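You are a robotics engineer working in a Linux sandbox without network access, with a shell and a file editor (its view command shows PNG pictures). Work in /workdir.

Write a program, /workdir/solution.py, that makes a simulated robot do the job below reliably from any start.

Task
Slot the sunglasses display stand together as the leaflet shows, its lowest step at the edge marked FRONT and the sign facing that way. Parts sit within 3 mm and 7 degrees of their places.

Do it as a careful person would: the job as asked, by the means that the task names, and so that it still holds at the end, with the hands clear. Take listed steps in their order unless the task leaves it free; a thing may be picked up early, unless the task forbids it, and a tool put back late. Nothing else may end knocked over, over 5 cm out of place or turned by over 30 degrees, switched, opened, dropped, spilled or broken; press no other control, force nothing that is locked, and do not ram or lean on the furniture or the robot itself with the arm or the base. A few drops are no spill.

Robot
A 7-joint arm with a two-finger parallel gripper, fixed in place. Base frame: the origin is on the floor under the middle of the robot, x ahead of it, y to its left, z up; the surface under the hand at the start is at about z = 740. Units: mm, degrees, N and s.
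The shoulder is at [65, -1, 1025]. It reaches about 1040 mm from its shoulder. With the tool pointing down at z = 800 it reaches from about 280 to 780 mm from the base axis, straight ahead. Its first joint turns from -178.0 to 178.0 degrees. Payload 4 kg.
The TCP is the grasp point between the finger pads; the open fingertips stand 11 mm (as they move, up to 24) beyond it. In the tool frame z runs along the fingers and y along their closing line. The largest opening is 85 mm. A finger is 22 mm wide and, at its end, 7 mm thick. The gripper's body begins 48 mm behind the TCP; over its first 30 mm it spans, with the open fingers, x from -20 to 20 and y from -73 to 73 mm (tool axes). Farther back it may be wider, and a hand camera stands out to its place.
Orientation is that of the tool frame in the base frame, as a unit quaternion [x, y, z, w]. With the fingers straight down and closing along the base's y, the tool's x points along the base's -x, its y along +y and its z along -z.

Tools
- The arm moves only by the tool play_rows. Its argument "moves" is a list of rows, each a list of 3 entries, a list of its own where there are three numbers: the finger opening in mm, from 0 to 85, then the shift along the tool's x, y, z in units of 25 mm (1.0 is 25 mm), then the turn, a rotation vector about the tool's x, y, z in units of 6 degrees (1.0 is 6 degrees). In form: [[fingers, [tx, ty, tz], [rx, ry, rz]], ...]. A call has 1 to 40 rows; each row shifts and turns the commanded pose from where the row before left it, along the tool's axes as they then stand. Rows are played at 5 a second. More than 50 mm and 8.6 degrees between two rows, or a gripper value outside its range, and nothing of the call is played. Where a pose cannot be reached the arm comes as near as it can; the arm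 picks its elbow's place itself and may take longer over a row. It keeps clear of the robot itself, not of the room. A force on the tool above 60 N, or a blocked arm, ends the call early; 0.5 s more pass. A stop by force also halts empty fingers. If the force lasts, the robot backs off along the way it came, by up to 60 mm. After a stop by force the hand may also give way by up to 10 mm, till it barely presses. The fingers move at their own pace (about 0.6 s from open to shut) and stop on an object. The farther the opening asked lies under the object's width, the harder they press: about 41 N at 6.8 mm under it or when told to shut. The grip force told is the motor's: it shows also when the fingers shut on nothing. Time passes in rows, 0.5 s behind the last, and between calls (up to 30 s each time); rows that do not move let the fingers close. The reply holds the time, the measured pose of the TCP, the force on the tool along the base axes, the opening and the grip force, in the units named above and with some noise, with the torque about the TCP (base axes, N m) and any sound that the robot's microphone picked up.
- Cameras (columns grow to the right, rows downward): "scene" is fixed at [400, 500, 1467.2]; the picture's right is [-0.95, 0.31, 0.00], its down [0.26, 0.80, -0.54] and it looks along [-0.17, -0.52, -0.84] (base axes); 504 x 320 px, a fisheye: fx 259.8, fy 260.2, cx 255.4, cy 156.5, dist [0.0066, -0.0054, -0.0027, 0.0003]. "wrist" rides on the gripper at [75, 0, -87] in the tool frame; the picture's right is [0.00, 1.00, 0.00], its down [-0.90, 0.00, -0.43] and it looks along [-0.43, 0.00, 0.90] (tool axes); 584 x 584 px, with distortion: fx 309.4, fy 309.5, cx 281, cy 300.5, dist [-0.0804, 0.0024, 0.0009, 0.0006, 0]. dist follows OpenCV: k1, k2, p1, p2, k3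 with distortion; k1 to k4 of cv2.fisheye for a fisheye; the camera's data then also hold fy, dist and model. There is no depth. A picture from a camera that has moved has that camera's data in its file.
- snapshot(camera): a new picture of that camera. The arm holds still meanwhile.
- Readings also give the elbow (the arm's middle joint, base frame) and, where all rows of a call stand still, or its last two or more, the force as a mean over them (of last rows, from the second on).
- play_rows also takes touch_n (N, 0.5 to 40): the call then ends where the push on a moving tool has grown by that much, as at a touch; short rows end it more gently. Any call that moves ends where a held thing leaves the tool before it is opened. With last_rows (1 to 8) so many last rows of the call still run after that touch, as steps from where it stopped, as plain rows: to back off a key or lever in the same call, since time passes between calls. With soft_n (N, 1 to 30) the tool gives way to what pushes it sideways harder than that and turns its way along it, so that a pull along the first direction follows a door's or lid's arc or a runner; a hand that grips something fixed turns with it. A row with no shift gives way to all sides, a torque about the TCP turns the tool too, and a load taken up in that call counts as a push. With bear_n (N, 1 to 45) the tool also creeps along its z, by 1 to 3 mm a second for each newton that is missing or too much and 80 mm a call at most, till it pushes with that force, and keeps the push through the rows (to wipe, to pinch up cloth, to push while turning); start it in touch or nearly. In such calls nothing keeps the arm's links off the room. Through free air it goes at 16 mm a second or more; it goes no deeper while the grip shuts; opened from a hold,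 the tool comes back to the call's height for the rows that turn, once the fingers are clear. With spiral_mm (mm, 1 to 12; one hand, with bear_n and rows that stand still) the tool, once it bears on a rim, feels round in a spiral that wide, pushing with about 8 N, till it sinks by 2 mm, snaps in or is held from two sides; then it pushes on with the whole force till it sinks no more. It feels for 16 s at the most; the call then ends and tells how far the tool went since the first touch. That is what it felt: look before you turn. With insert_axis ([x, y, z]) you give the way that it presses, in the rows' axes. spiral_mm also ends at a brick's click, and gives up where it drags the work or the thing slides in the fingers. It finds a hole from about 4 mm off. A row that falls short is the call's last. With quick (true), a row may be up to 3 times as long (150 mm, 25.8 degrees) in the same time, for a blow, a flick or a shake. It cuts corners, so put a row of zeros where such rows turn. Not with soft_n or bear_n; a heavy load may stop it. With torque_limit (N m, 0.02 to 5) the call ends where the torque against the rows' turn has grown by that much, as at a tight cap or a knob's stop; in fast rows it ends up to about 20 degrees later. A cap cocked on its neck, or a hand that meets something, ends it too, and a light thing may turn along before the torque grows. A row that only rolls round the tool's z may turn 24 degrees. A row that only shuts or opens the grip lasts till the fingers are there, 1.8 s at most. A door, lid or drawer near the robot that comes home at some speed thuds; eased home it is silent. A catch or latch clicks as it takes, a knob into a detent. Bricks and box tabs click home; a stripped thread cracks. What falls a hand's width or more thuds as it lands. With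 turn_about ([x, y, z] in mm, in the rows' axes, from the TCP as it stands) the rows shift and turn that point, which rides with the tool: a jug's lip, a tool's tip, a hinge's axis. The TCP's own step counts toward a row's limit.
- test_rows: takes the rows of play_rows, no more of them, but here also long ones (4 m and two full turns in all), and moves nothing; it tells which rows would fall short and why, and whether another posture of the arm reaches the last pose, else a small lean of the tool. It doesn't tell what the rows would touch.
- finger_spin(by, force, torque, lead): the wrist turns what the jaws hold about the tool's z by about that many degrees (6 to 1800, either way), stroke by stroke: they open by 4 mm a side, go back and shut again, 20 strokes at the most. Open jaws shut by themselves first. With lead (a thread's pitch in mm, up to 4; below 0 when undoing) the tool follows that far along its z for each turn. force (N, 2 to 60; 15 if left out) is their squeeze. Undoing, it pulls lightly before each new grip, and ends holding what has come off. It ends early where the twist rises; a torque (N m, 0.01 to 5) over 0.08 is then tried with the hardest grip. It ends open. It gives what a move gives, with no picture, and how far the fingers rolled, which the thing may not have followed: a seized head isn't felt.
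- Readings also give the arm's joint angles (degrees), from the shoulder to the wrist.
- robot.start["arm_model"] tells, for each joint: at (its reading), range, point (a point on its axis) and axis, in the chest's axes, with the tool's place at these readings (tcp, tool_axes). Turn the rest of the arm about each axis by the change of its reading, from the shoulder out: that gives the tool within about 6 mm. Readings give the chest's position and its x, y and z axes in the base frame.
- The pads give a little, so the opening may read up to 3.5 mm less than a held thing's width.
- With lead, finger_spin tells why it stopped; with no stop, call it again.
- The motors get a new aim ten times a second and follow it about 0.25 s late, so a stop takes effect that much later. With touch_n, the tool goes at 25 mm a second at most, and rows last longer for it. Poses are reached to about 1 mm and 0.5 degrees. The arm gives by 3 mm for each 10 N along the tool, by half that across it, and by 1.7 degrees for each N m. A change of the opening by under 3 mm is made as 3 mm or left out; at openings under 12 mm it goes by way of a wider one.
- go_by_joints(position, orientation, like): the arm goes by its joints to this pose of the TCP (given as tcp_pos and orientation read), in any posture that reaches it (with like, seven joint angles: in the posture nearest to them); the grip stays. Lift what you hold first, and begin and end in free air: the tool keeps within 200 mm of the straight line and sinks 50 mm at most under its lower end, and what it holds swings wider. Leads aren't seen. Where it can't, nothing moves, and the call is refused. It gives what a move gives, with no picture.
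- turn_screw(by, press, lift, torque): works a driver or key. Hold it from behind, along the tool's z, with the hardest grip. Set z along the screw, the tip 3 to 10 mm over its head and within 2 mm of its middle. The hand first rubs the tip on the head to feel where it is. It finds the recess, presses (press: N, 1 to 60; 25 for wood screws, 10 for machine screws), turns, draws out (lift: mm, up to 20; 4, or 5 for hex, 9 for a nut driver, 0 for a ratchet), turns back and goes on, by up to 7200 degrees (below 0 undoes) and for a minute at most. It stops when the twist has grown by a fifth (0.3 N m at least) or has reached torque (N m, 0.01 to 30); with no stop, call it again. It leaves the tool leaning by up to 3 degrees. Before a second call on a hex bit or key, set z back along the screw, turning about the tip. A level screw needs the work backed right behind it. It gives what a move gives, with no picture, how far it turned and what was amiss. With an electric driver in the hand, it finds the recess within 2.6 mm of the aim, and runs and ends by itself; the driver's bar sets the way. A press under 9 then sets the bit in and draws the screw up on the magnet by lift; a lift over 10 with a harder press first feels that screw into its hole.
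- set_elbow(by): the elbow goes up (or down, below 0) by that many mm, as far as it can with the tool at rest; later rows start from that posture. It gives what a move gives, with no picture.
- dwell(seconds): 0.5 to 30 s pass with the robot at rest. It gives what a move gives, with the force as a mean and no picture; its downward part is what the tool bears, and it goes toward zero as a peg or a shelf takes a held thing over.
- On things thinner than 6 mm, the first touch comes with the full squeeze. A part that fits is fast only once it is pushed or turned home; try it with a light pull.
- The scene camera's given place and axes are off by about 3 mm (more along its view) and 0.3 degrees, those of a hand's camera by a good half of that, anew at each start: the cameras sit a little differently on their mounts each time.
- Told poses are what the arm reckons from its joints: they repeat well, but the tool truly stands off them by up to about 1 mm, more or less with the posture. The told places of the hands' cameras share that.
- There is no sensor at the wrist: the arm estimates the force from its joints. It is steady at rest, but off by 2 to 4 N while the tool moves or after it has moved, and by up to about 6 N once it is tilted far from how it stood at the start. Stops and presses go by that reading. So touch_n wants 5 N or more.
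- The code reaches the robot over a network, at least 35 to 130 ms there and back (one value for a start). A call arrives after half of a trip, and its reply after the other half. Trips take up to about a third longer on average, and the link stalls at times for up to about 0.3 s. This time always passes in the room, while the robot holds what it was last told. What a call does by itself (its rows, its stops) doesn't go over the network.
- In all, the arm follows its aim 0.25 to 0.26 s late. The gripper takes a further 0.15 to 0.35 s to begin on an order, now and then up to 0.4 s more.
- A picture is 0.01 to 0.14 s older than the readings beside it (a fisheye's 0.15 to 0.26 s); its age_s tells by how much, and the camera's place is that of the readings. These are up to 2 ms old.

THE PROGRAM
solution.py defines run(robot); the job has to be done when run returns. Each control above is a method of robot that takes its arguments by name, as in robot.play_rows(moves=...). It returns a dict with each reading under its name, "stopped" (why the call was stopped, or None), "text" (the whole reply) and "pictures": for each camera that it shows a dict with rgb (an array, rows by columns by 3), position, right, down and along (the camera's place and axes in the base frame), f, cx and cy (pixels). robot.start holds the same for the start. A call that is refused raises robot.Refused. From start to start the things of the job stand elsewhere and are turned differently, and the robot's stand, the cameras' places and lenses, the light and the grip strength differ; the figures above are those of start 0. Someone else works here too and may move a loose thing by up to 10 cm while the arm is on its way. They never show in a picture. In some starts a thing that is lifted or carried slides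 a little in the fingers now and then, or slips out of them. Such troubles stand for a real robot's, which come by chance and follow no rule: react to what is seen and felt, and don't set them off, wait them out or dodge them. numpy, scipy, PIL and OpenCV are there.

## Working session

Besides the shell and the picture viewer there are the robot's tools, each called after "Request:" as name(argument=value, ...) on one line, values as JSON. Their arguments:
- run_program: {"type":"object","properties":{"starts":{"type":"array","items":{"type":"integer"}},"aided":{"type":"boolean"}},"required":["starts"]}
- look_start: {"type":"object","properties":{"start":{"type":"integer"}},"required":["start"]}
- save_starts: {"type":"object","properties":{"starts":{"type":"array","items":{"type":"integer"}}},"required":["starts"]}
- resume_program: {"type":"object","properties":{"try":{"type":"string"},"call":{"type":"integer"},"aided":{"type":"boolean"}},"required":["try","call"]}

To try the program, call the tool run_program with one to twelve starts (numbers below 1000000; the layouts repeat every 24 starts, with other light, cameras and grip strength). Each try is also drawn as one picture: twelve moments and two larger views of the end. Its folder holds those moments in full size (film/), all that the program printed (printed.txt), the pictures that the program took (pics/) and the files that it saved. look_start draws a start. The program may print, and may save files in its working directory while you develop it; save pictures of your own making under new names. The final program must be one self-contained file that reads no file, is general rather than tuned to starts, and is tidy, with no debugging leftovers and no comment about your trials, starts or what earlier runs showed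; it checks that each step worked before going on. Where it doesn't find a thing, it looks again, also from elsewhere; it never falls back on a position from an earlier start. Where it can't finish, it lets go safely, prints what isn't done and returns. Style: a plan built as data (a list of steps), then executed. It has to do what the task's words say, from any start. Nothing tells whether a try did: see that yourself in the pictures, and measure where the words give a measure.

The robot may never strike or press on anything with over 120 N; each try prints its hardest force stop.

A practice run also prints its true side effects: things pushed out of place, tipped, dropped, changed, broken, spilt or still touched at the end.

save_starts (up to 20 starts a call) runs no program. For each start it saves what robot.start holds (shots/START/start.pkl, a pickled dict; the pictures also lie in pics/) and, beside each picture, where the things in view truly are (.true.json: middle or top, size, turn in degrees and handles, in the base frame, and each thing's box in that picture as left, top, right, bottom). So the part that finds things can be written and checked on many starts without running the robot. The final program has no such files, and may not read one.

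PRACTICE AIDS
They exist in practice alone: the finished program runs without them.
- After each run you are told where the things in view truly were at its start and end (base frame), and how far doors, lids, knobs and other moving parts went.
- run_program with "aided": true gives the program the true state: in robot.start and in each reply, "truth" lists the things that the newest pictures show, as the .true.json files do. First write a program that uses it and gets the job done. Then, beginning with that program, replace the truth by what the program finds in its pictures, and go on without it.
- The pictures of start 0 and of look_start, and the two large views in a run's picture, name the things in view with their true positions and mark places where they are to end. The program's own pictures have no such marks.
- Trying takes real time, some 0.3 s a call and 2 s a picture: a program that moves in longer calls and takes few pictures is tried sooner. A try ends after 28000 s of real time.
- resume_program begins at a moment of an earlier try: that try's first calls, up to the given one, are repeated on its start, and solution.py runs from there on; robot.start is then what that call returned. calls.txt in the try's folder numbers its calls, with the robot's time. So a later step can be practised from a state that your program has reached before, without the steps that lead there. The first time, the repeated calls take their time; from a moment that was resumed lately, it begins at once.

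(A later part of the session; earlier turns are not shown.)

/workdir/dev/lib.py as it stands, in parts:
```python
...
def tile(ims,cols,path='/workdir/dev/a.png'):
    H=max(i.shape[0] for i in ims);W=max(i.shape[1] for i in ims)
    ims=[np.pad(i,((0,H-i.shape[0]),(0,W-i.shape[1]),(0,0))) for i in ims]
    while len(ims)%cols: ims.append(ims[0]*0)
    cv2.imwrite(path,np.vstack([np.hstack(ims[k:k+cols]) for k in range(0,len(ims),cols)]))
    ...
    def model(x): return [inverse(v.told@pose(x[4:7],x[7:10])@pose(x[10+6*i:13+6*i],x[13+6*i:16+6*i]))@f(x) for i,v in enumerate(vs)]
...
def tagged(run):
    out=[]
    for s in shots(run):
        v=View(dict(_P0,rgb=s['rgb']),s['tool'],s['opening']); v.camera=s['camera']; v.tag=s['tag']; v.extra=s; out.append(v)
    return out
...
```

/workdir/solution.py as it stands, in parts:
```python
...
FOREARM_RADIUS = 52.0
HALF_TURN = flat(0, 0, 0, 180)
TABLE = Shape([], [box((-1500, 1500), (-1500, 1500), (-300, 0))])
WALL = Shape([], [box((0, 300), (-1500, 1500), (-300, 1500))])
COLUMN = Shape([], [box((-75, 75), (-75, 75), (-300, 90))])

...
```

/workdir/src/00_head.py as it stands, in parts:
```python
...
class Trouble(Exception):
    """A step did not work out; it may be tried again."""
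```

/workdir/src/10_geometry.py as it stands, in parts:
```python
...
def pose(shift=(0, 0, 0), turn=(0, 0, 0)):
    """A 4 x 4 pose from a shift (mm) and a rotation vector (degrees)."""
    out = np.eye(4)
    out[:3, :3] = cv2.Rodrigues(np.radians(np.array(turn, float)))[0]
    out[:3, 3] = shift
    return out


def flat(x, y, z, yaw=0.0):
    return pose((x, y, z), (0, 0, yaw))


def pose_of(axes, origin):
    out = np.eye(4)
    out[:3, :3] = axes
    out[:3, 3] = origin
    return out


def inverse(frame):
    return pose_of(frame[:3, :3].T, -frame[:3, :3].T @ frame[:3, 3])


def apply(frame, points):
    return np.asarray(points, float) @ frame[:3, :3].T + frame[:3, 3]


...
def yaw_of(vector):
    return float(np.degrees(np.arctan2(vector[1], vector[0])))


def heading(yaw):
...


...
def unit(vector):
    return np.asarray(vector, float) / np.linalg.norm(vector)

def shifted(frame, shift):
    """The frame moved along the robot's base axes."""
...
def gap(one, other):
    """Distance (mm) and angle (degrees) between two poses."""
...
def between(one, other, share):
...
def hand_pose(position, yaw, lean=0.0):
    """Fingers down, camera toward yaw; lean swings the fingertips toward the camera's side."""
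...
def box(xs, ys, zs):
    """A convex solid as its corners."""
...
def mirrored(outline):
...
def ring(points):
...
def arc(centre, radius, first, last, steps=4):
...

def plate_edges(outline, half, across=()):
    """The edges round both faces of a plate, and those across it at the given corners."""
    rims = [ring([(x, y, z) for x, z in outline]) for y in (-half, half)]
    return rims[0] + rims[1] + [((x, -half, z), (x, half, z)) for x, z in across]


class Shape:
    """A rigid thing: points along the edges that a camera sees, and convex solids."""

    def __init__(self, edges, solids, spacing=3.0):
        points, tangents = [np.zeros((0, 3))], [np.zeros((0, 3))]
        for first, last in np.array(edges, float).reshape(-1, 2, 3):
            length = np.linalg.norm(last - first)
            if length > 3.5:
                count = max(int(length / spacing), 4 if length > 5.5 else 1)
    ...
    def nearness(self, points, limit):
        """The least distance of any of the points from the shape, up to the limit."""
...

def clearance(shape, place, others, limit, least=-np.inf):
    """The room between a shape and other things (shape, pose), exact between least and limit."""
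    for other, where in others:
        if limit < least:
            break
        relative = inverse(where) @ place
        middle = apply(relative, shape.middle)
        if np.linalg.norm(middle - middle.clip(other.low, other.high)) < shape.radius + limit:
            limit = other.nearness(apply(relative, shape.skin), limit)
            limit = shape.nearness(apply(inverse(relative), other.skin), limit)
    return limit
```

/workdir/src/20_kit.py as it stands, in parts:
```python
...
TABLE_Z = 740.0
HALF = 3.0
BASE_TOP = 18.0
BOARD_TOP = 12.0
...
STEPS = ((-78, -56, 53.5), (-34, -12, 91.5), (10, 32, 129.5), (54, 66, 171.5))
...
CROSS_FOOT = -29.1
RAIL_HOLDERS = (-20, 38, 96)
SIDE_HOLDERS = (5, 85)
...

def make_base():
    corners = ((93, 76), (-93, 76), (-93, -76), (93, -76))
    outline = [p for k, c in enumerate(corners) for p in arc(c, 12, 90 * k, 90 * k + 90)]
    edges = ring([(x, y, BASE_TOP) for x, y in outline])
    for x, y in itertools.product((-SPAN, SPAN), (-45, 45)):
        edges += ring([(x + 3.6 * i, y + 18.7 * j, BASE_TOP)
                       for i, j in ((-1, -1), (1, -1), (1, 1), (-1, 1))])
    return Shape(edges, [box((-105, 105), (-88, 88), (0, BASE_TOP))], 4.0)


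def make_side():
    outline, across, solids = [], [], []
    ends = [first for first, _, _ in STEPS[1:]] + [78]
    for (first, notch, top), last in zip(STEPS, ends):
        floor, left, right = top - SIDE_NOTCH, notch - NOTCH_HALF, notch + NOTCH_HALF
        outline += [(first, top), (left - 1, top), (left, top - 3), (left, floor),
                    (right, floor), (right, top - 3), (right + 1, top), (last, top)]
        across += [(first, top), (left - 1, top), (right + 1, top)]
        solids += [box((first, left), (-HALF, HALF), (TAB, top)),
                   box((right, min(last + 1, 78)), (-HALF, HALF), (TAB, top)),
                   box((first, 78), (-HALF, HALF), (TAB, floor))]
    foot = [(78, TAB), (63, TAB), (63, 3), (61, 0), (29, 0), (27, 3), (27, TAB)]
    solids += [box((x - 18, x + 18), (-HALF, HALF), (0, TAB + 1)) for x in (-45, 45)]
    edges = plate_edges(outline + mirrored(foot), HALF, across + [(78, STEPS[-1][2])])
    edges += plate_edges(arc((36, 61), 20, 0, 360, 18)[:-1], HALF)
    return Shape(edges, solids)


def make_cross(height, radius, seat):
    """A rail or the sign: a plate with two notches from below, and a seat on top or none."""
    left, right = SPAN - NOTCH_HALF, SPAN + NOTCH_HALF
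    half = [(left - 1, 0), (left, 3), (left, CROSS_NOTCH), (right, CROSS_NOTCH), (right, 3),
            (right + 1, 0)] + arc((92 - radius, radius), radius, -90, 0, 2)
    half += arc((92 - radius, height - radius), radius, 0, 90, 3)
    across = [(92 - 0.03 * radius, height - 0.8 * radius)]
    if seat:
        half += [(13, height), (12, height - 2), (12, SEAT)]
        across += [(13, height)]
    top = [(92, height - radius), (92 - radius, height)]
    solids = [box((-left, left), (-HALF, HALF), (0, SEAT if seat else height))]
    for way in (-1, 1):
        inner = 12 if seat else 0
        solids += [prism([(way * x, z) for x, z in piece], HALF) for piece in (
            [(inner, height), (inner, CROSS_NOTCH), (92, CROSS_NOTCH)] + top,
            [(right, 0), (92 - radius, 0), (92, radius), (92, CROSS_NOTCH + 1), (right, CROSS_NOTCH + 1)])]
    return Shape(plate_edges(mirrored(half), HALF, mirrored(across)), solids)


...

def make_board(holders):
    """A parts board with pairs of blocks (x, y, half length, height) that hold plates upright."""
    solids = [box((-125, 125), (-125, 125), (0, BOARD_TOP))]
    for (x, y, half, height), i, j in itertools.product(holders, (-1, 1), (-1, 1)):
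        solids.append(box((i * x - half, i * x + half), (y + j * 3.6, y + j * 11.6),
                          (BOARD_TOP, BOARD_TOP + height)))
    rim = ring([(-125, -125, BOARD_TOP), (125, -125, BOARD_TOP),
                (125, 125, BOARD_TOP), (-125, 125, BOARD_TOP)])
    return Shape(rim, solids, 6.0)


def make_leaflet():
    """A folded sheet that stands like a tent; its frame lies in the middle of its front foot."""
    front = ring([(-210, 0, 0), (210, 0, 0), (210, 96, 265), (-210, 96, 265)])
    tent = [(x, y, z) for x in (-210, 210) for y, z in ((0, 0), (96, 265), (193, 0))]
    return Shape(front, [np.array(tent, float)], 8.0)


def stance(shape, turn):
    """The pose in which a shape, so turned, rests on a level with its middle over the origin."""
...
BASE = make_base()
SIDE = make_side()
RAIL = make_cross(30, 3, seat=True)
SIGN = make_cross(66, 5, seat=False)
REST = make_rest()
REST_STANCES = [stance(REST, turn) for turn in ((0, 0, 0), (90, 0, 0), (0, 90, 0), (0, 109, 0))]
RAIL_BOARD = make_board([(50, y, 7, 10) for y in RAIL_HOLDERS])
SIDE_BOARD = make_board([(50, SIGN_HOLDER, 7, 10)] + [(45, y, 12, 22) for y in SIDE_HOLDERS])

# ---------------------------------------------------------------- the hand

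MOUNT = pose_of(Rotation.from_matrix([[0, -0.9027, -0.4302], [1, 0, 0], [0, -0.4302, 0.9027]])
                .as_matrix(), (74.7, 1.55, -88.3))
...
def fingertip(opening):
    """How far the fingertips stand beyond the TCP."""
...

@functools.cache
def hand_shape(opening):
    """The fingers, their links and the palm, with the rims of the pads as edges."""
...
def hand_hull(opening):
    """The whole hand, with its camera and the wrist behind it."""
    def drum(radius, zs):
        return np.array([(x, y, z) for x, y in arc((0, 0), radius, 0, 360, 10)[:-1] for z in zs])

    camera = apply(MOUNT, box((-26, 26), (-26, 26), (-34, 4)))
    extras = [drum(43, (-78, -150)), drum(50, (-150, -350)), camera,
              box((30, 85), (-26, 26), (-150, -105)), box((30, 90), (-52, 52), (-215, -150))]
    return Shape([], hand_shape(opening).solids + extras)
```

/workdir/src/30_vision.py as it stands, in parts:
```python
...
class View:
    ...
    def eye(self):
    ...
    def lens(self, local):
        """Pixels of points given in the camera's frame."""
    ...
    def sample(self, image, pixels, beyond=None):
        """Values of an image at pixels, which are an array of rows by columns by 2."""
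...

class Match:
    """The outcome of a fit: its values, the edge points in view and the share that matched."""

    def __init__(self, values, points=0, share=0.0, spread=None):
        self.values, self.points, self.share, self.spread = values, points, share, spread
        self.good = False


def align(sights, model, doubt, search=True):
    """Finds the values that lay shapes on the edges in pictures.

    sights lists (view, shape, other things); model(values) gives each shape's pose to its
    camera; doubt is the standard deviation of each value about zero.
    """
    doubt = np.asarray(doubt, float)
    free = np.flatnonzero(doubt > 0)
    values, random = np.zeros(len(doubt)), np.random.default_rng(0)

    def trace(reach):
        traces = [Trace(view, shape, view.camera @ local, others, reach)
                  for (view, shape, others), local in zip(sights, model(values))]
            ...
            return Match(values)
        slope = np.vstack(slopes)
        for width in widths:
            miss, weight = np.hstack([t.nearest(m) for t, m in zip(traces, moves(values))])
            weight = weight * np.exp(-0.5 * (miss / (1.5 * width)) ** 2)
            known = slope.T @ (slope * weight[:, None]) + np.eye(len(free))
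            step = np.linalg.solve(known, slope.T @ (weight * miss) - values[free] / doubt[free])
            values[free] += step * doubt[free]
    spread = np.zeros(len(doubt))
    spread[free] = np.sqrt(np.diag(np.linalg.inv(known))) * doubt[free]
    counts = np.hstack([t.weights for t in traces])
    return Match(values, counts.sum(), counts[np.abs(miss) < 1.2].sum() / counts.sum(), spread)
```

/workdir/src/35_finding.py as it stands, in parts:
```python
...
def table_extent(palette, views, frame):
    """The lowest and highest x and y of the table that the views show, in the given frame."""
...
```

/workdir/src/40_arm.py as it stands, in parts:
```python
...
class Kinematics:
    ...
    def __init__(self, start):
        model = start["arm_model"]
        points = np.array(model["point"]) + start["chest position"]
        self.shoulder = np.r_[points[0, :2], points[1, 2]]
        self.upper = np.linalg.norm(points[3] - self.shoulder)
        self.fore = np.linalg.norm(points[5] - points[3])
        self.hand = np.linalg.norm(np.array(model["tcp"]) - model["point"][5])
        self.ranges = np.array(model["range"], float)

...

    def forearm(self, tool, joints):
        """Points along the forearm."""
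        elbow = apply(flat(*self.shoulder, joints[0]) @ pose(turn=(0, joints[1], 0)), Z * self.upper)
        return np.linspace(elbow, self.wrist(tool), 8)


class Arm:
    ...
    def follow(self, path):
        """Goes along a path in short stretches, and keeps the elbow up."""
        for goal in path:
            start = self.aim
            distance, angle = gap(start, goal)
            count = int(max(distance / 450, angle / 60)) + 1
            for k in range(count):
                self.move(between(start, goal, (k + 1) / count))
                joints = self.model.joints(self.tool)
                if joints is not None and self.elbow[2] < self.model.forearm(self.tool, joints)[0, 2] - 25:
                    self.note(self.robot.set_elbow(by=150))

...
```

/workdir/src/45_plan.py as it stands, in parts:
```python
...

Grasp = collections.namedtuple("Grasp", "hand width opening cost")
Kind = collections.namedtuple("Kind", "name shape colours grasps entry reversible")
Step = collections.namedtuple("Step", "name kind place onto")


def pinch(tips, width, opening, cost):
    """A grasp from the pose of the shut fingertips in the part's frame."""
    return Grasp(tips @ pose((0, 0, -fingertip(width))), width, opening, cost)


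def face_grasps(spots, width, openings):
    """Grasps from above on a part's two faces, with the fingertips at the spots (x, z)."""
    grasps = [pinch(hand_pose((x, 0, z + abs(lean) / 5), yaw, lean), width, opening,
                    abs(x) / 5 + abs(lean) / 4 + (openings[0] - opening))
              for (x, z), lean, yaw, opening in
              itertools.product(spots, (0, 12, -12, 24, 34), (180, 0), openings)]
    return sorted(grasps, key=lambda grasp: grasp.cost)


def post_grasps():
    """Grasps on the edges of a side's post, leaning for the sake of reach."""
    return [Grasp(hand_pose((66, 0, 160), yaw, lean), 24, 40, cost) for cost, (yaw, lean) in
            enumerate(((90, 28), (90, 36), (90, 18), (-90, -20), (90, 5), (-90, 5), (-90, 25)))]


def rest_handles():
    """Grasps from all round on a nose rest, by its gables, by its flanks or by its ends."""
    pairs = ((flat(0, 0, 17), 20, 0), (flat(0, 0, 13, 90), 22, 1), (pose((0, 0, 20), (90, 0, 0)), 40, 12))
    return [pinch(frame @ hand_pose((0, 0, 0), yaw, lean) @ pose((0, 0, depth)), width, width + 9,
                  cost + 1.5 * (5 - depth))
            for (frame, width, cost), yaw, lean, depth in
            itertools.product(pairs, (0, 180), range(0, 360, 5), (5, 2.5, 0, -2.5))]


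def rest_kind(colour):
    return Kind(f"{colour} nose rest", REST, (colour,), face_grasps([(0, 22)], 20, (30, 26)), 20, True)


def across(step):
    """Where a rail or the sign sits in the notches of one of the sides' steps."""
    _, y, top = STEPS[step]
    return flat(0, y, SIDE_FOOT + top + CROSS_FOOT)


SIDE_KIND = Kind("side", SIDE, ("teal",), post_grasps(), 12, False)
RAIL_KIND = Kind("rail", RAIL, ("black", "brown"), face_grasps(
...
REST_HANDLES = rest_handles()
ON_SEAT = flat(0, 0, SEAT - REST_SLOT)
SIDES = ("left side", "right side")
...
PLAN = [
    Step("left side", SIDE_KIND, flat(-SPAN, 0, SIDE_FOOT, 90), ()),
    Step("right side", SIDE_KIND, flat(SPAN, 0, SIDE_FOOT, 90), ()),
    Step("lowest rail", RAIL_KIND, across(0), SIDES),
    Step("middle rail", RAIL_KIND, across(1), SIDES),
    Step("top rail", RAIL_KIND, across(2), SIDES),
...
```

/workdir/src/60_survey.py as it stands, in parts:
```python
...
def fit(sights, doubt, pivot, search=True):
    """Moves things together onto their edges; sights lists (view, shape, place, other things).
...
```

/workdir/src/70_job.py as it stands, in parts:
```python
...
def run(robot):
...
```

```bash
cd /workdir; cp -r src src_v1; python3 - <<'P'
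import re
p='/workdir/src/30_vision.py'; s=open(p).read()
a=s.index('class Match:'); b=s.index('def align(')
s=s[:a]+'''class Match:
    """The outcome of a fit: its values, the edge points in view and the share of them that matched.

    worst is that share among the edges that tell of a shift in the least supported direction.
    """

    def __init__(self, values, points=0, share=0.0, worst=0.0):
        self.values, self.points, self.share, self.worst = values, points, share, worst
        self.good = False


'''+s[b:]
a=s.index('    spread = np.zeros(len(doubt))')
s=s[:a]+'''    counts, matched = np.hstack([t.weights for t in traces]), np.abs(miss) < 1.2
    shifts = (slope / doubt[free])[:, free < 3]
    shifts /= np.sqrt((shifts ** 2).sum(1).mean())
    told, possible = (shifts.T @ (shifts * w[:, None]) + np.eye(shifts.shape[1]) for w in (counts * matched, counts))
    worst = np.linalg.eigvals(np.linalg.solve(possible, told)).real.min()
    return Match(values, counts.sum(), counts[matched].sum() / counts.sum(), worst)
'''
s=s.replace("""    sights lists (view, shape, other things); model(values) gives each shape's pose to its
    camera; doubt is the standard deviation of each value about zero.""","""    sights lists (view, shape, other things); model(values) gives each shape's pose to its
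    camera; doubt is the standard deviation of each value about zero. The first three are a shift.""")
open(p,'w').write(s)
P
cat > dev/t.py <<'P'
from lib import *
from multiprocessing import Pool
def one(run):
    vs=tagged(run.split('/')[-1])[:48]; out={}
    for i,v in enumerate(vs):
        tag=v.tag.split('<'); tag=tag[1] if tag[0]=='look_at' else tag[0]
        if tag not in ('check','take','aim_at','survey') or i<7: continue
        th=[(globals()[n],p,n,l) for n,p,k,l in v.extra['things'] if len(globals()[n].points)]
        if tag=='check': c=th[-1:]
        elif tag=='aim_at': c=[(globals()[v.extra['load'][0]],v.tool@v.extra['load'][1],v.extra['load'][0],0)]
        elif tag=='take': c=[min([t for t in th if t[3]],key=lambda t:np.linalg.norm(apply(t[1],t[0].middle)-apply(v.tool,(0,0,70))))]
        else: continue
        s,p,n,_=c[0]
        oth=[(hand_shape(round(v.opening)),v.tool,2)]+[(a,b,.8) for a,b,_,_ in th if b is not p]
        r=[]
        for off in (0,20):
            if off and s is REST: continue
            q=p@pose((off,0,0))
            mv,m=fit([(v,s,q,oth)],(2,2,1,1.5,1,1),flat(*apply(q,s.middle),yaw_of(q[:,0])))
            r.append(f'{m.share*100:.0f}/{m.worst*100:.0f}')
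        out.setdefault((tag,n),[]).append('|'.join(r))
    return out
R=Pool(2).map(one,sorted(glob.glob('/workdir/runs/013*'))+['/workdir/runs/012_start22'])
for k in sorted(set().union(*R)): print(*k,' ; '.join(' '.join(r.get(k,[])[:4]) for r in R))
P
python3 dev/t.py
```

```text
aim_at RAIL 80/64|65/15 89/61|69/8 88/86|64/12 ; 88/86|83/20 92/92|71/12 89/52|71/20 ; 85/69|71/17 92/91|82/28 81/78|65/18 ;  ; 93/93|79/33 89/38|85/9 ; 80/81|68/30 85/85|71/35 88/85|59/11 ; 85/70|67/17 87/86|70/52 84/84|75/25
aim_at REST 92/84 100/100 100/100 ; 93/91 100/100 ; 98/96 ;  ;  ;  ; 91/83 82/69 89/76
aim_at SIDE 88/72|66/18 90/83|59/17 ; 89/79|62/16 90/85|57/19 ; 85/82|62/12 60/38|38/20 85/66|39/37 ; 79/71|56/16 84/81|58/16 ; 87/57|60/17 86/71|45/19 ; 91/80|63/27 91/81|60/26 87/67|50/49 ; 89/86|64/17 88/76|32/6 86/81|38/15
aim_at SIGN 98/78|88/9 ;  ;  ;  ;  ;  ; 
check RAIL 86/87|78/6 84/74|66/6 88/80|70/6 ; 92/91|84/16 94/74|78/6 89/87|73/6 ; 93/74|78/6 96/96|78/27 93/93|74/28 ;  ; 86/83|79/28 59/39|51/7 ; 86/73|77/13 94/94|89/41 91/91|75/26 ; 85/74|75/6 86/73|72/17 85/73|80/8
check REST 97/95 87/66 100/100 ; 99/99 87/68 ; 98/97 ;  ;  ;  ; 87/66 79/49
check SIDE 80/60|61/40 92/86|69/40 ; 92/70|65/42 88/75|66/42 ; 90/80|65/40 80/47|56/25 ; 61/12|54/14 ; 92/72|69/39 61/16|52/19 ; 90/72|70/40 88/78|62/46 ; 81/62|58/41 79/75|50/28
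check SIGN 99/98|86/13 ;  ;  ;  ;  ;  ; 
take RAIL 95/87|77/6 94/80|77/6 95/74|75/6 ; 98/97|80/25 94/80|73/24 91/73|73/6 ; 95/94|76/6 98/97|84/25 99/98|80/26 ;  ; 98/72|83/16 96/86|84/26 88/25|77/7 95/72|84/23 ; 92/67|80/24 97/93|87/25 91/90|71/28 ; 94/68|74/6 95/88|79/19 98/93|90/31
take REST 94/94 98/97 99/98 98/96 ; 97/94 95/92 98/98 100/100 ; 95/93 98/98 ;  ;  ;  ; 93/90 85/80
take SIDE 89/73|68/44 93/81|74/48 ; 95/85|63/49 92/70|70/47 ; 84/66|62/51 89/42|68/57 ; 86/63|65/40 91/48|69/50 ; 96/78|76/47 94/89|66/54 ; 94/79|71/42 95/78|70/33 ; 95/79|77/50 90/62|67/49
take SIGN 99/99|87/10 ;  ;  ;  ;  ;  ; 
```

```bash
cd /workdir; grep -n "worst" src/30_vision.py | head -4; grep -n "fit check SIDE" runs/013_start7/log.txt runs/013_start14/log.txt | cut -c1-140; cat > dev/t.py <<'P'
from lib import *
for run in sorted(glob.glob('/workdir/runs/013*'))+['/workdir/runs/012_start22']:
    vs=tagged(run.split('/')[-1])[:20]
    for i,v in enumerate(vs):
        th=[(globals()[n],p,n,l) for n,p,k,l in v.extra['things'] if len(globals()[n].points)]
        if not v.tag.startswith('check') or th[-1][2]!='SIDE': continue
        s,p,n,_=th[-1]
        oth=[(hand_shape(round(v.opening)),v.tool,2)]+[(a,b,.8) for a,b,_,_ in th if b is not p]
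        r=[]
        for lean in (0,-5,5):
            q=p@pose((0,0,6))@pose(turn=(lean,0,0))@pose((0,0,-6))
            mv,m=fit([(v,s,q,oth)],(.7,.7,.5,1.5,.3,.4),q)
            r.append(f'{m.share*100:.0f}/{m.worst*100:.0f} lean {lean+m.values[3]:.1f}')
        print(run[-7:],i,' | '.join(r))
P
python3 dev/t.py
```

```text
129:    worst is that share among the edges that tell of a shift in the least supported direction.
132:    def __init__(self, values, points=0, share=0.0, worst=0.0):
133:        self.values, self.points, self.share, self.worst = values, points, share, worst
191:    worst = np.linalg.eigvals(np.linalg.solve(possible, told)).real.min()
runs/013_start7/log.txt:56:  66.6   fit check SIDE 1 [ 0.04 -0.08  0.45  0.5  -0.03  0.4 ] 230 0.92 ok
runs/013_start7/log.txt:81:  96.5   fit check SIDE 1 [-0.78 -0.19  0.03  0.61 -0.08  1.57] 286 0.59 ok
runs/013_start14/log.txt:52:  60.7   fit check SIDE 1 [-0.36 -0.04  0.6   0.03  0.2   0.04] 176 0.91 ok
runs/013_start14/log.txt:84:  96.5   fit check SIDE 1 [-0.26  0.97  0.57 -1.09 -0.28  0.43] 282 0.8 ok
_start0 9 77/59 lean 0.5 | 79/59 lean 0.4 | 51/23 lean 4.0
_start0 12 91/69 lean 0.4 | 91/64 lean 0.4 | 91/66 lean 0.5
start12 9 95/71 lean 0.2 | 93/71 lean -0.1 | 93/68 lean 0.4
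start12 12 87/70 lean -0.2 | 89/69 lean -0.3 | 90/70 lean 0.1
start14 9 89/70 lean 0.1 | 89/69 lean -0.1 | 87/70 lean 0.3
start14 13 79/56 lean -1.1 | 61/10 lean -1.7 | 83/52 lean 0.3
_start5 9 37/9 lean 0.1 | 34/6 lean -3.9 | 74/67 lean 3.5
_start7 9 93/72 lean 0.4 | 93/62 lean 0.3 | 91/67 lean 0.4
_start7 12 56/17 lean 0.5 | 43/13 lean -3.4 | 82/70 lean 4.1
_start8 9 91/78 lean 0.4 | 90/78 lean 0.4 | 90/73 lean 0.4
_start8 13 89/72 lean 0.8 | 89/72 lean 0.7 | 42/18 lean 5.2
start22 9 84/69 lean 0.1 | 84/67 lean 0.0 | 82/69 lean 0.3
start22 13 79/74 lean 0.1 | 80/77 lean -1.4 | 79/74 lean 0.2
```

```bash
cd /workdir; python3 - <<'P'
def sub(p,a,b,n=1):
    s=open(p).read(); assert s.count(a)>=1,(p,a); open(p,'w').write(s.replace(a,b) if n==0 else s.replace(a,b,n))
def cut(p,a,b,new):
    s=open(p).read(); i=s.index(a); j=s.index(b,i) if b else len(s); open(p,'w').write(s[:i]+new+s[j:])
g='src/10_geometry.py'
cut(g,'def plate_edges(','class Shape:','''def plate_edges(outline, half, across=()):
    """The edges round both faces of a plate, and those across it at the given corners."""
    rims = [ring([(x, y, z) for x, z in outline]) for y in (-half, half)]
    return rims[0] + rims[1] + [((x, -half, z), (x, half, z)) for x, z in across]


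''')
sub(g,'def clearance(','''class Plate(Shape):
    """A flat shape in x and z, with points spread evenly over its face."""

    def __init__(self, outline, half, across, solids, holes=()):
        rims = [edge for hole in holes for edge in plate_edges(hole, half)]
        super().__init__(plate_edges(outline, half, across) + rims, solids)
        counts = np.arange(170) + 0.5
        spread = np.c_[counts / len(counts), np.full(len(counts), 0.5), counts * 0.618034 % 1]
        contours = [np.array(contour, np.float32) for contour in (outline, *holes)]
        self.face = np.array([
            (x, y, z) for x, y, z in self.low + spread * (self.high - self.low)
            if sum(cv2.pointPolygonTest(contour, (x, z), False) > 0 for contour in contours) == 1])


def clearance(''')
k='src/20_kit.py'
cut(k,'    edges = plate_edges(outline + mirrored(foot)','def make_cross','''    return Plate(outline + mirrored(foot), HALF, across + [(78, STEPS[-1][2])], solids,
                 [arc((36, 61), 20, 0, 360, 18)[:-1]])


''')
sub(k,"return Shape(plate_edges(mirrored(half), HALF, mirrored(across)), solids)","return Plate(mirrored(half), HALF, mirrored(across), solids)")
cut(k,'RAIL_HOLDERS =','def make_base','''
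# A holder on a parts board: two pairs of blocks at -x and x, along a slot at y.
Holder = collections.namedtuple("Holder", "x y half height")
RAIL_HOLDERS = [Holder(50, y, 7, 10) for y in (-20, 38, 96)]
SIDE_HOLDERS = [Holder(45, y, 12, 22) for y in (5, 85)]
SIGN_HOLDERS = [Holder(50, -80, 7, 10)]


''')
cut(k,'def make_board','def make_leaflet','''def make_board(holders):
    """A parts board with blocks that hold plates upright."""
    def rim(xs, ys, z):
        return ring([(xs[i], ys[j], z) for i, j in ((0, 0), (1, 0), (1, 1), (0, 1))])

    solids = [box((-125, 125), (-125, 125), (0, BOARD_TOP))]
    edges = rim((-125, 125), (-125, 125), BOARD_TOP)
    for (x, y, half, height), i, j in itertools.product(holders, (-1, 1), (-1, 1)):
        xs, ys = (i * x - half, i * x + half), (y + j * 3.6, y + j * 11.6)
        solids.append(box(xs, ys, (BOARD_TOP, BOARD_TOP + height)))
        edges += rim(xs, ys, BOARD_TOP + height)
    return Shape(edges, solids, 5.0)


''')
cut(k,'RAIL_BOARD =','\n\n# ---------------------------------------------------------------- the hand','''RAIL_BOARD = make_board(RAIL_HOLDERS)
SIDE_BOARD = make_board(SIGN_HOLDERS + SIDE_HOLDERS)
''')
cut(k,'@functools.cache\ndef hand_hull',None,'''def drum(radius, zs):
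    return np.array([(x, y, z) for x, y in arc((0, 0), radius, 0, 360, 10)[:-1] for z in zs])


HAND_BULK = [drum(43, (-78, -150)), drum(50, (-150, -350)),
             apply(MOUNT, box((-26, 26), (-26, 26), (-34, 4))),
             box((30, 85), (-26, 26), (-150, -105)), box((30, 90), (-52, 52), (-215, -150))]


@functools.cache
def hand_hull(opening):
    """The whole hand, with its camera and the wrist behind it."""
    return Shape([], hand_shape(opening).solids + HAND_BULK)
''')
a='src/40_arm.py'
cut(a,'        self.ranges = np.array','    def forearm(','''        ranges = np.array(model["range"], float) + np.outer((6, 1, 0, 0, 31, 0, 21), (1, -1))
        self.lowest, self.highest = ranges.T
        self.lowest[[3, 5]] = 12, 14

    def bearing(self, point):
        return yaw_of(point[:2] - self.shoulder[:2])

    def wrist(self, tools):
        return tools[..., :3, 3] - self.hand * tools[..., :3, 2]

    def joints(self, tools):
        """Joint angles for one tool pose or an array of them."""
        x, y, z = np.moveaxis(self.wrist(tools) - self.shoulder, -1, 0)
        excess = x * x + y * y + z * z - self.upper ** 2 - self.fore ** 2
        bend = np.arccos(np.clip(excess / (2 * self.upper * self.fore), -1, 1))
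        rise = np.arctan2(self.fore * np.sin(bend), self.upper + self.fore * np.cos(bend))
        swing, pitch = np.arctan2(y, x), np.arctan2(np.hypot(x, y), z) - rise
        c, s, up, out = np.cos(swing), np.sin(swing), np.cos(pitch + bend), np.sin(pitch + bend)
        forearm = np.array([[up * c, up * s, -out], [-s, c, 0 * c], [out * c, out * s, up]])
        left = np.einsum("ij...,...jk->ik...", forearm, tools[..., :3, :3])
        roll, spin = np.arctan2(left[1, 2], left[0, 2]), np.arctan2(-left[2, 1], left[2, 0])
        tilt = np.arccos(np.clip(left[2, 2], -1, 1))
        return np.degrees(np.array([swing, pitch, 0 * c, bend, -roll, tilt, -spin]).T)

    def ease(self, joints):
        """How many degrees the joints keep from their ends, and elbow and wrist from straight."""
        return np.minimum(joints - self.lowest, self.highest - joints).min(-1)

''')
sub(a,'''                joints = self.model.joints(self.tool)
                if joints is not None and self.elbow[2] < self.model.forearm(self.tool, joints)[0, 2] - 25:
''','''                highest = self.model.forearm(self.tool, self.model.joints(self.tool))[0, 2]
                if self.elbow[2] < highest - 25:
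''')
p='src/45_plan.py'
cut(p,'Grasp = collections','def across(','''Grasp = collections.namedtuple("Grasp", "hand width opening cost")
Step = collections.namedtuple("Step", "name kind place onto")


class Kind:
    """A kind of part: its grasps, how deep it enters the stand, and the holders it comes in."""

    def __init__(self, name, shape, colours, grasps, entry, reversible, holders=()):
        self.name, self.shape, self.colours, self.grasps = name, shape, colours, grasps
        self.entry, self.holders = entry, holders
        self.turns = [pose(), HALF_TURN] if reversible else [pose()]
        self.hands = np.array([grasp.hand for grasp in grasps])


def pinches(frame, depth, width, spare, cost, leans=range(-180, 180, 5)):
    """Grasps from all round the frame's y axis, with the fingertips this deep beyond it."""
    reach = pose((depth - fingertip(width)) * Z)
    return [Grasp(frame @ hand_pose((0, 0, 0), yaw, lean) @ reach, width, width + spare, cost)
            for yaw, lean in itertools.product((0, 180), leans)]


def skims(frame, width, spare, cost):
    """Grasps on the edges of a plate that lies flat in the frame, with the pads just off the ground."""
    return [grasp for face in (frame, frame @ pose(turn=180 * X)) for lean in range(-70, 71, 5)
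            for grasp in pinches(face @ pose((11 * abs(np.sin(np.radians(lean))) - 1.5) * Z),
                                 0, width, spare, cost, [lean])]


def side_grasps():
    """Grasps on the edges of a side's post, or of the step below it."""
    grasps = [grasp for lean in range(-60, 81, 5) for grasp in
              pinches(flat(66, 0, 160, 90), 22, 24, 16, abs(lean - 28) / 2, [lean])]
    for x, z, width, spare in ((66, 145, 24, 16), (44, 107, 68, 14)):
        grasps += pinches(flat(x, 0, z + 6, 90), 6, width, spare, 26)
        grasps += skims(flat(x, 0, z, 90) @ pose(turn=90 * Y), width, spare, 30)
    return grasps


def cross_grasps(height, face_spots, edge_spots):
    """Grasps on a rail's or the sign's faces, and on its long edges for when it lies flat."""
    grasps = []
    for (x, z), depth, spare in itertools.product(face_spots, (11, 5), (12, 8)):
        cost = abs(x) / 5 + (11 - depth) / 2 + 12 - spare
        grasps += pinches(flat(x, 0, z), depth, 6, spare, cost, range(-180, 180, 6))
    for x in edge_spots:
        frame = pose((x, 0, height / 2), 90 * X)
        grasps += pinches(frame, 8, height, 14, 10 + abs(x) / 5)
        grasps += skims(frame, height, 14, 15 + abs(x) / 5)
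    return grasps


def rest_grasps():
    """Grasps on a nose rest: high on its gables, or from all round by gables, flanks or ends."""
    grasps = [grasp for spare in (10, 6) for grasp in
              pinches(flat(0, 0, 27), 5, 20, spare, 10 - spare, range(-24, 37, 12))]
    pairs = ((flat(0, 0, 17), 20, 8), (flat(0, 0, 13, 90), 22, 9), (pose(20 * Z, 90 * X), 40, 20))
    for (frame, width, cost), depth in itertools.product(pairs, (5, 2.5, 0, -2.5)):
        grasps += pinches(frame, depth, width, 9, cost + 1.5 * (5 - depth))
    return grasps


''')
cut(p,'SIDE_KIND =','ON_SEAT =','''RAIL_GRASPS = cross_grasps(30, [(x, 15) for x in (0, -14, 14, -27, 27)] + [(-45, 23), (45, 23)],
                           (-52, -40, -28, 28, 40, 52))
SIGN_GRASPS = cross_grasps(66, [(x, 48) for x in (0, -25, 25)], (-45, -28, -10, 10, 28, 45))
REST_GRASPS = rest_grasps()
SIDE_KIND = Kind("side", SIDE, ("teal",), side_grasps(), 12, False, SIDE_HOLDERS)
RAIL_KIND = Kind("rail", RAIL, ("black", "grey"), RAIL_GRASPS, 30, True, RAIL_HOLDERS)
SIGN_KIND = Kind("sign", SIGN, ("white", "cream"), SIGN_GRASPS, 30, False, SIGN_HOLDERS)
PLATE_KINDS = [SIGN_KIND, SIDE_KIND, RAIL_KIND]
REST_KINDS = [Kind(f"{colour} nose rest", REST, (colour,), REST_GRASPS, 20, True)
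              for colour in ("red", "yellow", "blue")]
''')
sub(g,'def pose_of(','''HALF_TURN = flat(0, 0, 0, 180)


def pose_of(''')
sub('src/50_scene.py','HALF_TURN = flat(0, 0, 0, 180)\n','')
f='src/35_finding.py'
cut(f,'    "teal"','    "red"','''    "cream": ((0.1, 0.26), (-0.2, 0.08), (-0.1, 2)),
    "teal": ((-2, -0.19), (-0.25, 0.3), (-3, 0.15)),
    "grey": ((0.06, 0.23), (-0.2, 0.1), (-4, -0.3)),
    "black": ((0.0, 0.45), (-0.2, 0.5), (-4, -1.1)),
''')
open(f,'a').write('''

def plate_places(views, worths, shape, random):
    """Poses of a plate, turned in any way, that cover the most worth in the views' pixels.

    Gives (score, pose) with the best first; the score is about 1 for each view that faces the plate.
    """
    face = (shape.face - shape.middle).astype(np.float32)
    seeds = np.vstack([np.c_[np.tile(view.eye, (len(pixels), 1)), view.rays(pixels)]
                       for view, worth in zip(views, worths)
                       if len(pixels := np.argwhere(worth > 0.4)[:, ::-1])] or [np.zeros((0, 6))])
    if len(seeds) < 100:
        return []

    def scores(axes, middles):
        foot = middles[:, 2] + (axes[:, 2] @ face.T).min(1) - TABLE_Z
        total = -0.05 * np.maximum(-foot, 0) - 0.002 * np.maximum(foot - 25, 0)
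        for view, worth in zip(views, worths):
            back = inverse(view.camera)
            turned, centre = (back[:3, :3] @ axes).astype(np.float32), apply(back, middles)
            distance = np.linalg.norm(centre, axis=1)
            facing = np.abs((turned[:, :, 1] * centre).sum(1)) / distance + 0.08
            pixels = view.lens(face @ turned.transpose(0, 2, 1) + centre[:, None].astype(np.float32))
            size = facing * ((view.eye[2] - TABLE_Z) / distance) ** 2
            total += view.sample(worth, pixels, 0).mean(1) * size
        return total

    def climb(axes, middles, sizes, brood=24):
        count = len(axes)
        for size in sizes:
            steps = random.normal(0, size, (count, brood, 6)) * random.random((count, brood, 1))
            steps[:, 0] = 0
            turns = Rotation.from_rotvec(steps[..., 3:].reshape(-1, 3) * (2, 0.7, 0.7), degrees=True)
            axes = np.repeat(axes, brood, 0) @ turns.as_matrix()
            middles = np.repeat(middles, brood, 0) + steps[..., :3].reshape(-1, 3)
            values = scores(axes, middles).reshape(count, brood)
            best = np.arange(count) * brood + values.argmax(1)
            axes, middles = axes[best], middles[best]
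        order = np.argsort(-values.max(1))
        return axes[order], middles[order], values.max(1)[order]

    count = 12000
    eyes, rays = np.split(seeds[random.integers(len(seeds), size=count)], 2, axis=1)
    heights = TABLE_Z + 3 + 140 * random.random(count) ** 2.5
    middles = eyes + rays * ((heights - eyes[:, 2]) / np.minimum(rays[:, 2], -0.1))[:, None]
    angles = np.c_[random.uniform(0, 360, count), 90 * random.random(count) ** 2,
                   random.uniform(0, 360, count)]
    angles[::2, 1] = 180 - angles[::2, 1]
    axes = Rotation.from_euler("ZXZ", angles, degrees=True).as_matrix() @ pose(turn=90 * X)[:3, :3]
    best = np.argsort(-scores(axes, middles))[:60]
    axes, middles, _ = climb(axes[best], middles[best], np.geomspace(25, 5, 16))
    flips = [pose(turn=180 * unit(axis))[:3, :3] for axis in (X, Y, Z, X - Z, X + Z)]
    axes = np.vstack([axes[:8]] + [axes[:2] @ flip for flip in flips])
    middles = np.vstack([middles[:8]] + [middles[:2]] * len(flips))
    axes, middles, values = climb(axes, middles, np.geomspace(14, 1, 30))
    found = []
    for value, place in zip(values, map(pose_of, axes, middles)):
        if all(np.max(gap(place, other)) > 5 for _, other in found):
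            found.append((value, place))
    return [(value, place @ pose(-shape.middle)) for value, place in found]
''')
P
cat > src/50_scene.py <<'P'
# ---------------------------------------------------------------- the scene and ways through it

WAY_ROOM = 15.0
TIGHT_ROOM = 1.0
FOREARM_RADIUS = 52.0
TABLE = Shape([], [box((-1500, 1500), (-1500, 1500), (-300, 0))])
WALL = Shape([], [box((0, 300), (-1500, 1500), (-300, 1500))])
COLUMN = Shape([], [box((-75, 75), (-75, 75), (-300, 90))])
TOPS = {BASE: BASE_TOP, RAIL_BOARD: BOARD_TOP, SIDE_BOARD: BOARD_TOP}


class Thing:
    """Something in the scene. A part has a kind; in the hand it has a grasp and a hold, which is
    its pose in the tool's frame; in the stand it has the step that put it there."""

    def __init__(self, shape, place, kind=None):
        self.shape, self.place, self.kind = shape, place, kind
        self.grasp = self.hold = self.step = None
        self.measured = False

    @property
    def middle(self):
        return apply(self.place, self.shape.middle)

    @property
    def upright(self):
        return self.place[2, 2] > 0.99


def way_length(one, other):
    distance, angle = gap(one, other)
    return distance + 3.0 * angle


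class Scene:
    """What is known of the things around the arm."""

    def __init__(self, model):
        self.model = model
        self.fixtures = {"table": Thing(TABLE, flat(0, 0, TABLE_Z)),
                         "column": Thing(COLUMN, pose(model.shoulder))}
        self.loose, self.built, self.load = [], {}, None
        self.table_frame = self.table_extent = None

    @property
    def base(self):
        return self.fixtures["base"]

    @property
    def stand(self):
        return [self.base] + list(self.built.values())

    @property
    def things(self):
        return [*self.fixtures.values(), *self.loose, *self.built.values()]

    def others(self, *without):
        return [(thing.shape, thing.place) for thing in self.things if thing not in without]

    def missing(self, kind):
        """How many parts of a kind the plan needs beyond those that are known."""
        known = sum(thing.kind is kind for thing in self.things)
        return sum(step.kind is kind for step in PLAN) - known

    def holders(self):
        """Each holder on the boards that are known, with its board."""
        boards = (("side board", SIGN_HOLDERS + SIDE_HOLDERS), ("rail board", RAIL_HOLDERS))
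        return [(self.fixtures[name], holder) for name, holders in boards
                if name in self.fixtures for holder in holders]

    def inset(self, points):
        """How far points lie inside the table's edges."""
        local = apply(inverse(self.table_frame), points)[..., :2]
        return np.minimum(local - self.table_extent[0], self.table_extent[1] - local).min(-1)

    def levels(self, point):
        """The heights on which a thing at about this point may rest."""
        return [TABLE_Z] + [
            TABLE_Z + TOPS[thing.shape] for thing in self.fixtures.values() if thing.shape in TOPS
            and (np.abs(apply(inverse(thing.place), point)[:2]) < thing.shape.high[:2] + 15).all()]

    def is_home(self, step, place):
        """Whether a part at this place sits where the step wants it."""
        middle = pose(step.kind.shape.middle)
        gaps = [gap(place @ middle, self.base.place @ step.place @ turn @ middle)
                for turn in step.kind.turns]
        return any(distance < 3 and angle < 6 for distance, angle in gaps)

    def room(self, tool, opening, limit, part=None, hold=None):
        """The room around hand and forearm, and around the part if it is held; -1 out of reach."""
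        joints = self.model.joints(tool)
        if self.model.ease(joints) < 0:
            return -1.0
        others = self.others(part)
        limit = clearance(hand_hull(round(opening)), tool, others, limit, TIGHT_ROOM / 2)
        if hold is not None and limit > 0:
            limit = clearance(part.shape, tool @ hold, others, limit, TIGHT_ROOM / 2)
        forearm = self.model.forearm(tool, joints)
        for shape, place in others:
            if shape is not COLUMN and limit > 0:
                local = apply(inverse(place), forearm)
                limit = shape.nearness(local, limit + FOREARM_RADIUS) - FOREARM_RADIUS
        return limit

    def waypoints(self, ends):
        points = []
        for end in ends:
            inward = -heading(self.model.bearing(end[:3, 3]))
            upright = hand_pose(end[:3, 3], yaw_of(np.cross(Z, end[:3, 1])))
            for tool in [end, upright] if gap(end, upright)[1] > 10 else [end]:
                points += [shifted(tool, rise * Z + pull * inward) for rise, pull in
                           itertools.product((0, 45, 100, 170, 250), (0, 90, 190)) if rise or pull]
        for bearing in np.linspace(*[self.model.bearing(end[:3, 3]) for end in ends], 3):
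            middle = self.model.shoulder + 400 * heading(bearing) + 50 * Z
            points += [hand_pose(middle, bearing + turn) for turn in (-70, 0, 70)]
        return points

    def path(self, start, goal, opening):
        """The shortest clear path over waypoints; a held part is kept over the table if it can be.

        Only the legs that the path would use are checked.
        """
        load = (self.load, self.load.hold) if self.load else ()
        ends = [(end[:3, 3], self.room(end, opening, WAY_ROOM, *load)) for end in (start, goal)]
        nodes = [start, goal] + self.waypoints((start, goal))

        def clear(tool):
            needs = [max(room - 1.5, 0.1) + max(np.linalg.norm(tool[:3, 3] - point) / 5 - 7, 0)
                     for point, room in ends]
            need = min(WAY_ROOM, *needs)
            return self.room(tool, opening, need + 0.5, *load) >= need

        @functools.cache
        def node_clear(k):
            return k < 2 or clear(nodes[k])

        @functools.cache
        def leg_clear(i, j):
            count = int(way_length(nodes[i], nodes[j]) / 16) + 2
            tools = np.array([between(nodes[i], nodes[j], k / count) for k in range(count + 1)])
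            joints = self.model.joints(tools)
            if self.model.ease(joints[1:-1]).min() < 0 or np.abs(np.diff(joints, axis=0)).max() > 22:
                return False
            return all(clear(tools[k]) for k in sorted(range(1, count), key=lambda k: -(k & -k)))

        tolls = [30 + (4 * max(110 - self.inset(apply(node @ load[1], load[0].shape.middle)), 0)
                       if load else 0) for node in nodes]
        lengths = np.zeros((len(nodes), len(nodes)))
        for i, j in itertools.combinations(range(len(nodes)), 2):
            lengths[i, j] = lengths[j, i] = way_length(nodes[i], nodes[j]) + tolls[i] + tolls[j]
        for _ in range(1500):
            _, toward = dijkstra(lengths, indices=1, return_predecessors=True)
            if toward[0] < 0:
                break
            order = [0]
            while order[-1] != 1:
                order.append(toward[order[-1]])
            legs = zip(order, order[1:])
            if blocked := [k for k in order if not node_clear(k)]:
                lengths[blocked] = lengths[:, blocked] = 0
            elif leg := next((leg for leg in legs if not leg_clear(*sorted(leg))), None):
                lengths[leg] = lengths[leg[::-1]] = 0
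            else:
                return [nodes[k] for k in order[1:]]
        raise Trouble("there is no clear way for the hand")

    def viewpoints(self, target, distance, aside, start, opening):
        """Hand poses from which the camera sees the target past the fingers, the nearest first."""
        ahead = apply(MOUNT, distance * unit((aside, -0.3, 1)))
        bearing = self.model.bearing(target)
        tools = [(hand_pose(target, bearing + turn, lean) @ pose(-ahead), abs(turn) + 4 * abs(lean - 15))
                 for turn in range(-120, 121, 30) for lean in (15, 0, 30, 45)]
        for tool, _ in sorted(tools, key=lambda item: 2 * item[1] + way_length(start, item[0])):
            if self.model.ease(self.model.joints(tool)) > 4 and self.room(tool, opening, 21) > 20:
                yield tool
P
cat > src/55_moves.py <<'P'
# ---------------------------------------------------------------- choosing grasps and spots

APPROACH = 60.0
LIFT = 32.0
HOVER = 10.0
LEANS = (-46.0, 72.0)
Transfer = collections.namedtuple("Transfer", "grasp lift spot")


class Spot:
    """A place for a part, tied to the things that will carry it, and how deep the part enters."""

    def __init__(self, ties, entry=0.0, cost=0.0, step=None):
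        self.ties, self.entry, self.cost, self.step = ties, entry, cost, step

    @property
    def place(self):
        first, *more = [thing.place @ tie for thing, tie in self.ties]
        return between(first, more[0], 0.5) if more else first

    @property
    def rise(self):
        return max(self.entry + HOVER, 22.0) * Z


def leans_of(tools):
    """The hand's lean toward the camera's side, and its lean along the fingers' closing line."""
    x, y, z = np.moveaxis(tools[..., 2, :3], -1, 0)
    return np.degrees(np.arctan2(x, -z)), np.degrees(np.arcsin(np.clip(y, -1, 1)))


class Planner:
    """Finds how to bring a part into the stand: at once, or by way of spots where it is regrasped."""

    def __init__(self, scene):
        self.scene = scene
        self.random = np.random.default_rng(0)

    # ---- spots

    def stand_spots(self, step):
        scene = self.scene
        ties = [(part, inverse(part.step.place) @ step.place)
                for part in map(scene.built.get, step.onto)] or [(scene.base, step.place)]
        return [Spot([(thing, tie @ turn) for thing, tie in ties], step.kind.entry, step=step)
                for turn in step.kind.turns]

    def table_spots(self, part, stances):
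        """Free spots on the table for a part in the given stances, each with its cost."""
        scene, shape = self.scene, part.shape
        table = scene.fixtures["table"]
        others = scene.others(part, table)

        def cost(point):
            reach = np.linalg.norm((point - scene.model.shoulder)[:2])
            return (abs(reach - 470) + 0.3 * np.linalg.norm(point - part.middle)
                    + 2 * max(90 - scene.inset(point), 0)) / 40

        grid = list(itertools.product(np.arange(-520, 500, 40), np.arange(-180, 200, 30), [0]))
        points = [point for point in sorted(apply(scene.table_frame, grid), key=cost)
                  if scene.inset(point) > 38 and clearance(REST, pose(point), others, 29) > 28]
        spots, used = [], []
        for point in points:
            if len(used) < 10 and all(np.linalg.norm(point - other) > 45 for other in used):
                places = [(flat(*point, yaw_of(scene.table_frame[:, 0]) + yaw) @ turned, extra)
                          for yaw in range(0, 360, 30) for turned, extra in stances]
                free = [Spot([(table, inverse(table.place) @ place)], cost=cost(point) + extra)
                        for place, extra in places if shape is REST
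                        or scene.inset(apply(place, shape.corners)).min() > 20
                        and clearance(shape, place, others, 7, 5) > 6]
                spots += free
                used += [point] * bool(free)
        return spots

    def holder_spots(self, part, on_end):
        """Spots in free holders, for a plate upright or on one of its ends."""
        spots, loose = [], [(other.shape, other.place) for other in self.scene.loose if other is not part]
        ends = [stance(part.shape, way * 90 * Y) for way in (-1, 1)]
        for board, holder in self.scene.holders():
            if holder in SIDE_HOLDERS or not (on_end or part.shape is SIDE):
                poses = itertools.product((-holder.x, holder.x), ends) if on_end else [(0, pose())]
                spots += [Spot([(board, flat(x, holder.y, BOARD_TOP, yaw) @ turned)], holder.height)
                          for x, turned in poses for yaw in (0, 180)]
        return [spot for spot in spots if clearance(part.shape, spot.place, loose, 9) > 8]

    def ranks(self, part, step):
        """What gives the spots for a part, from those in the stand to those farthest from that."""
        shape = part.shape
        if shape is REST:
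            standing = [(stance(REST, tilt * axis), abs(tilt) / 2)
                        for tilt in (-14, -7, 7, 14) for axis in (X, Y)] + [(pose(), 0)]
            lying = [(turned @ turn, 0) for turned in REST_STANCES[1:] for turn in part.kind.turns]
            ranks = [lambda: self.table_spots(part, standing)]
        else:
            lying = [(stance(shape, way * 90 * X), 0) for way in (-1, 1)]
            ranks = [functools.partial(self.holder_spots, part, on_end)
                     for on_end in ((False,) if shape is SIDE else (False, True))]
        ranks = [lambda: self.stand_spots(step), *ranks, lambda: self.table_spots(part, lying)]
        return [functools.cache(rank) for rank in ranks]

    # ---- grasps

    def way_out(self, part, place):
        """The shift that lifts a part off its place with the most room on the way."""
        others = self.scene.others(part)

        def worth(shift):
            length = np.linalg.norm(shift)
            rooms = [clearance(part.shape, shifted(place, shift * way / length), others, 6)
                     for way in np.geomspace(3, length, 6)]
            return np.mean(rooms) + 3 * min(*rooms, 0) - length / 25

        return max([LIFT * Z] + [LIFT * Z + aside * heading(yaw) for aside in (22, 110)
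                                 for yaw in range(0, 360, 30)], key=worth)

    def strains(self, tools, lift, spare):
        """How awkward it is to grip or let go at each tool pose; infinite where it can't be done."""
        model, (lean, tilt) = self.scene.model, leans_of(tools)
        strains = np.full(lean.shape, np.inf)
        able = (lean > LEANS[0] + spare) & (lean < LEANS[1] - spare) & (np.abs(tilt) < 50 - spare)
        tools = tools[able]
        raised = tools.copy()
        raised[:, :3, 3] += lift
        ease = np.min([model.ease(model.joints(t)) for t in (tools, raised, tools @ pose(-APPROACH * Z))], 0)
        lowest = (tools[:, 2, :3] @ np.vstack(HAND_BULK).T).min(1) + tools[:, 2, 3]
        strain = (lean[able] - 3) ** 2 / 200 + tilt[able] ** 2 / 60 + np.maximum(15 - ease, 0) / 2
        strains[able] = np.where((ease > 4 + spare) & (lowest > TABLE_Z + 4), strain, np.inf)
        return strains

    def station_room(self, part, place, grasp, lift):
        """The room for the open hand to come to a part at a place, and to lift it from there."""
        scene, tool = self.scene, place @ grasp.hand
        if scene.room(tool, grasp.opening, 2, part) < TIGHT_ROOM:
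            return 0.0
        room = 7.0
        for back in (8, 22, 40, APPROACH):
            room = scene.room(tool @ pose(-back * Z), grasp.opening, room, part)
        room = scene.room(shifted(tool, lift / 2), grasp.width, room, part)
        return scene.room(shifted(tool, lift), grasp.width, room, part, inverse(grasp.hand))

    def best_pair(self, part, grasps, costs, room_here, spots, useful, spare=0):
        """The grasp and the spot that go together best, or None."""
        if not (spots and grasps):
            return None
        places = np.array([spot.place for spot in spots])
        tools = places[:, None] @ np.array([grasp.hand for grasp in grasps])
        costs = (self.strains(tools, spots[0].rise, spare) + costs
                 + [[spot.cost + self.random.random()] for spot in spots])
        best, least, checks, futile = None, np.inf, collections.Counter(), set()
        for k, g in zip(*np.unravel_index(np.argsort(costs, axis=None), costs.shape)):
            if costs[k, g] >= least or checks.total() > (60 if best else 500) or len(futile) > 30:
                break
            if k in futile or checks[g] > 30 or room_here(grasps[g]) < TIGHT_ROOM:
                continue
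            checks[g] += 1
            room = min(room_here(grasps[g]), self.station_room(part, places[k], grasps[g], spots[k].rise))
            if room > TIGHT_ROOM and costs[k, g] + 3 * (7 - room) < least:
                if useful(spots[k]):
                    best, least = (grasps[g], spots[k]), costs[k, g] + 3 * (7 - room)
                else:
                    futile.add(k)
        return best

    def transfer(self, part, step):
        """The next move for a part, to the best rank of spots from which it can go on; or None."""
        ranks, kind = self.ranks(part, step), part.kind

        def search(place, lift, count, spare):
            strains = self.strains(place @ kind.hands, lift, spare)
            able = np.flatnonzero(strains < np.inf)
            grasps, rooms = [kind.grasps[k] for k in able], {}
            costs = strains[able] + [grasp.cost for grasp in grasps] + self.random.random(len(able)) / 2

            def room_here(grasp):
                if id(grasp) not in rooms:
                    rooms[id(grasp)] = self.station_room(part, place, grasp, lift)
                return rooms[id(grasp)]

            for rank in range(count):
                useful = functools.cache(lambda spot: not rank or search(spot.place, LIFT * Z, rank, 3))
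                if pair := self.best_pair(part, grasps, costs, room_here, ranks[rank](), useful, spare):
                    return Transfer(pair[0], lift, pair[1])
            return None

        return search(part.place, self.way_out(part, part.place), len(ranks), 0)

    def refuge(self, part):
        """A spot outside the stand for the part as it is held, or None."""
        grasp = part.grasp._replace(hand=inverse(part.hold))
        for rank in self.ranks(part, None)[1:]:
            if pair := self.best_pair(part, [grasp], 0, lambda _: 7, rank(), lambda _: True):
                return pair[1]
        return None
P
python3 --version
```

```text
Python 3.13.15
```

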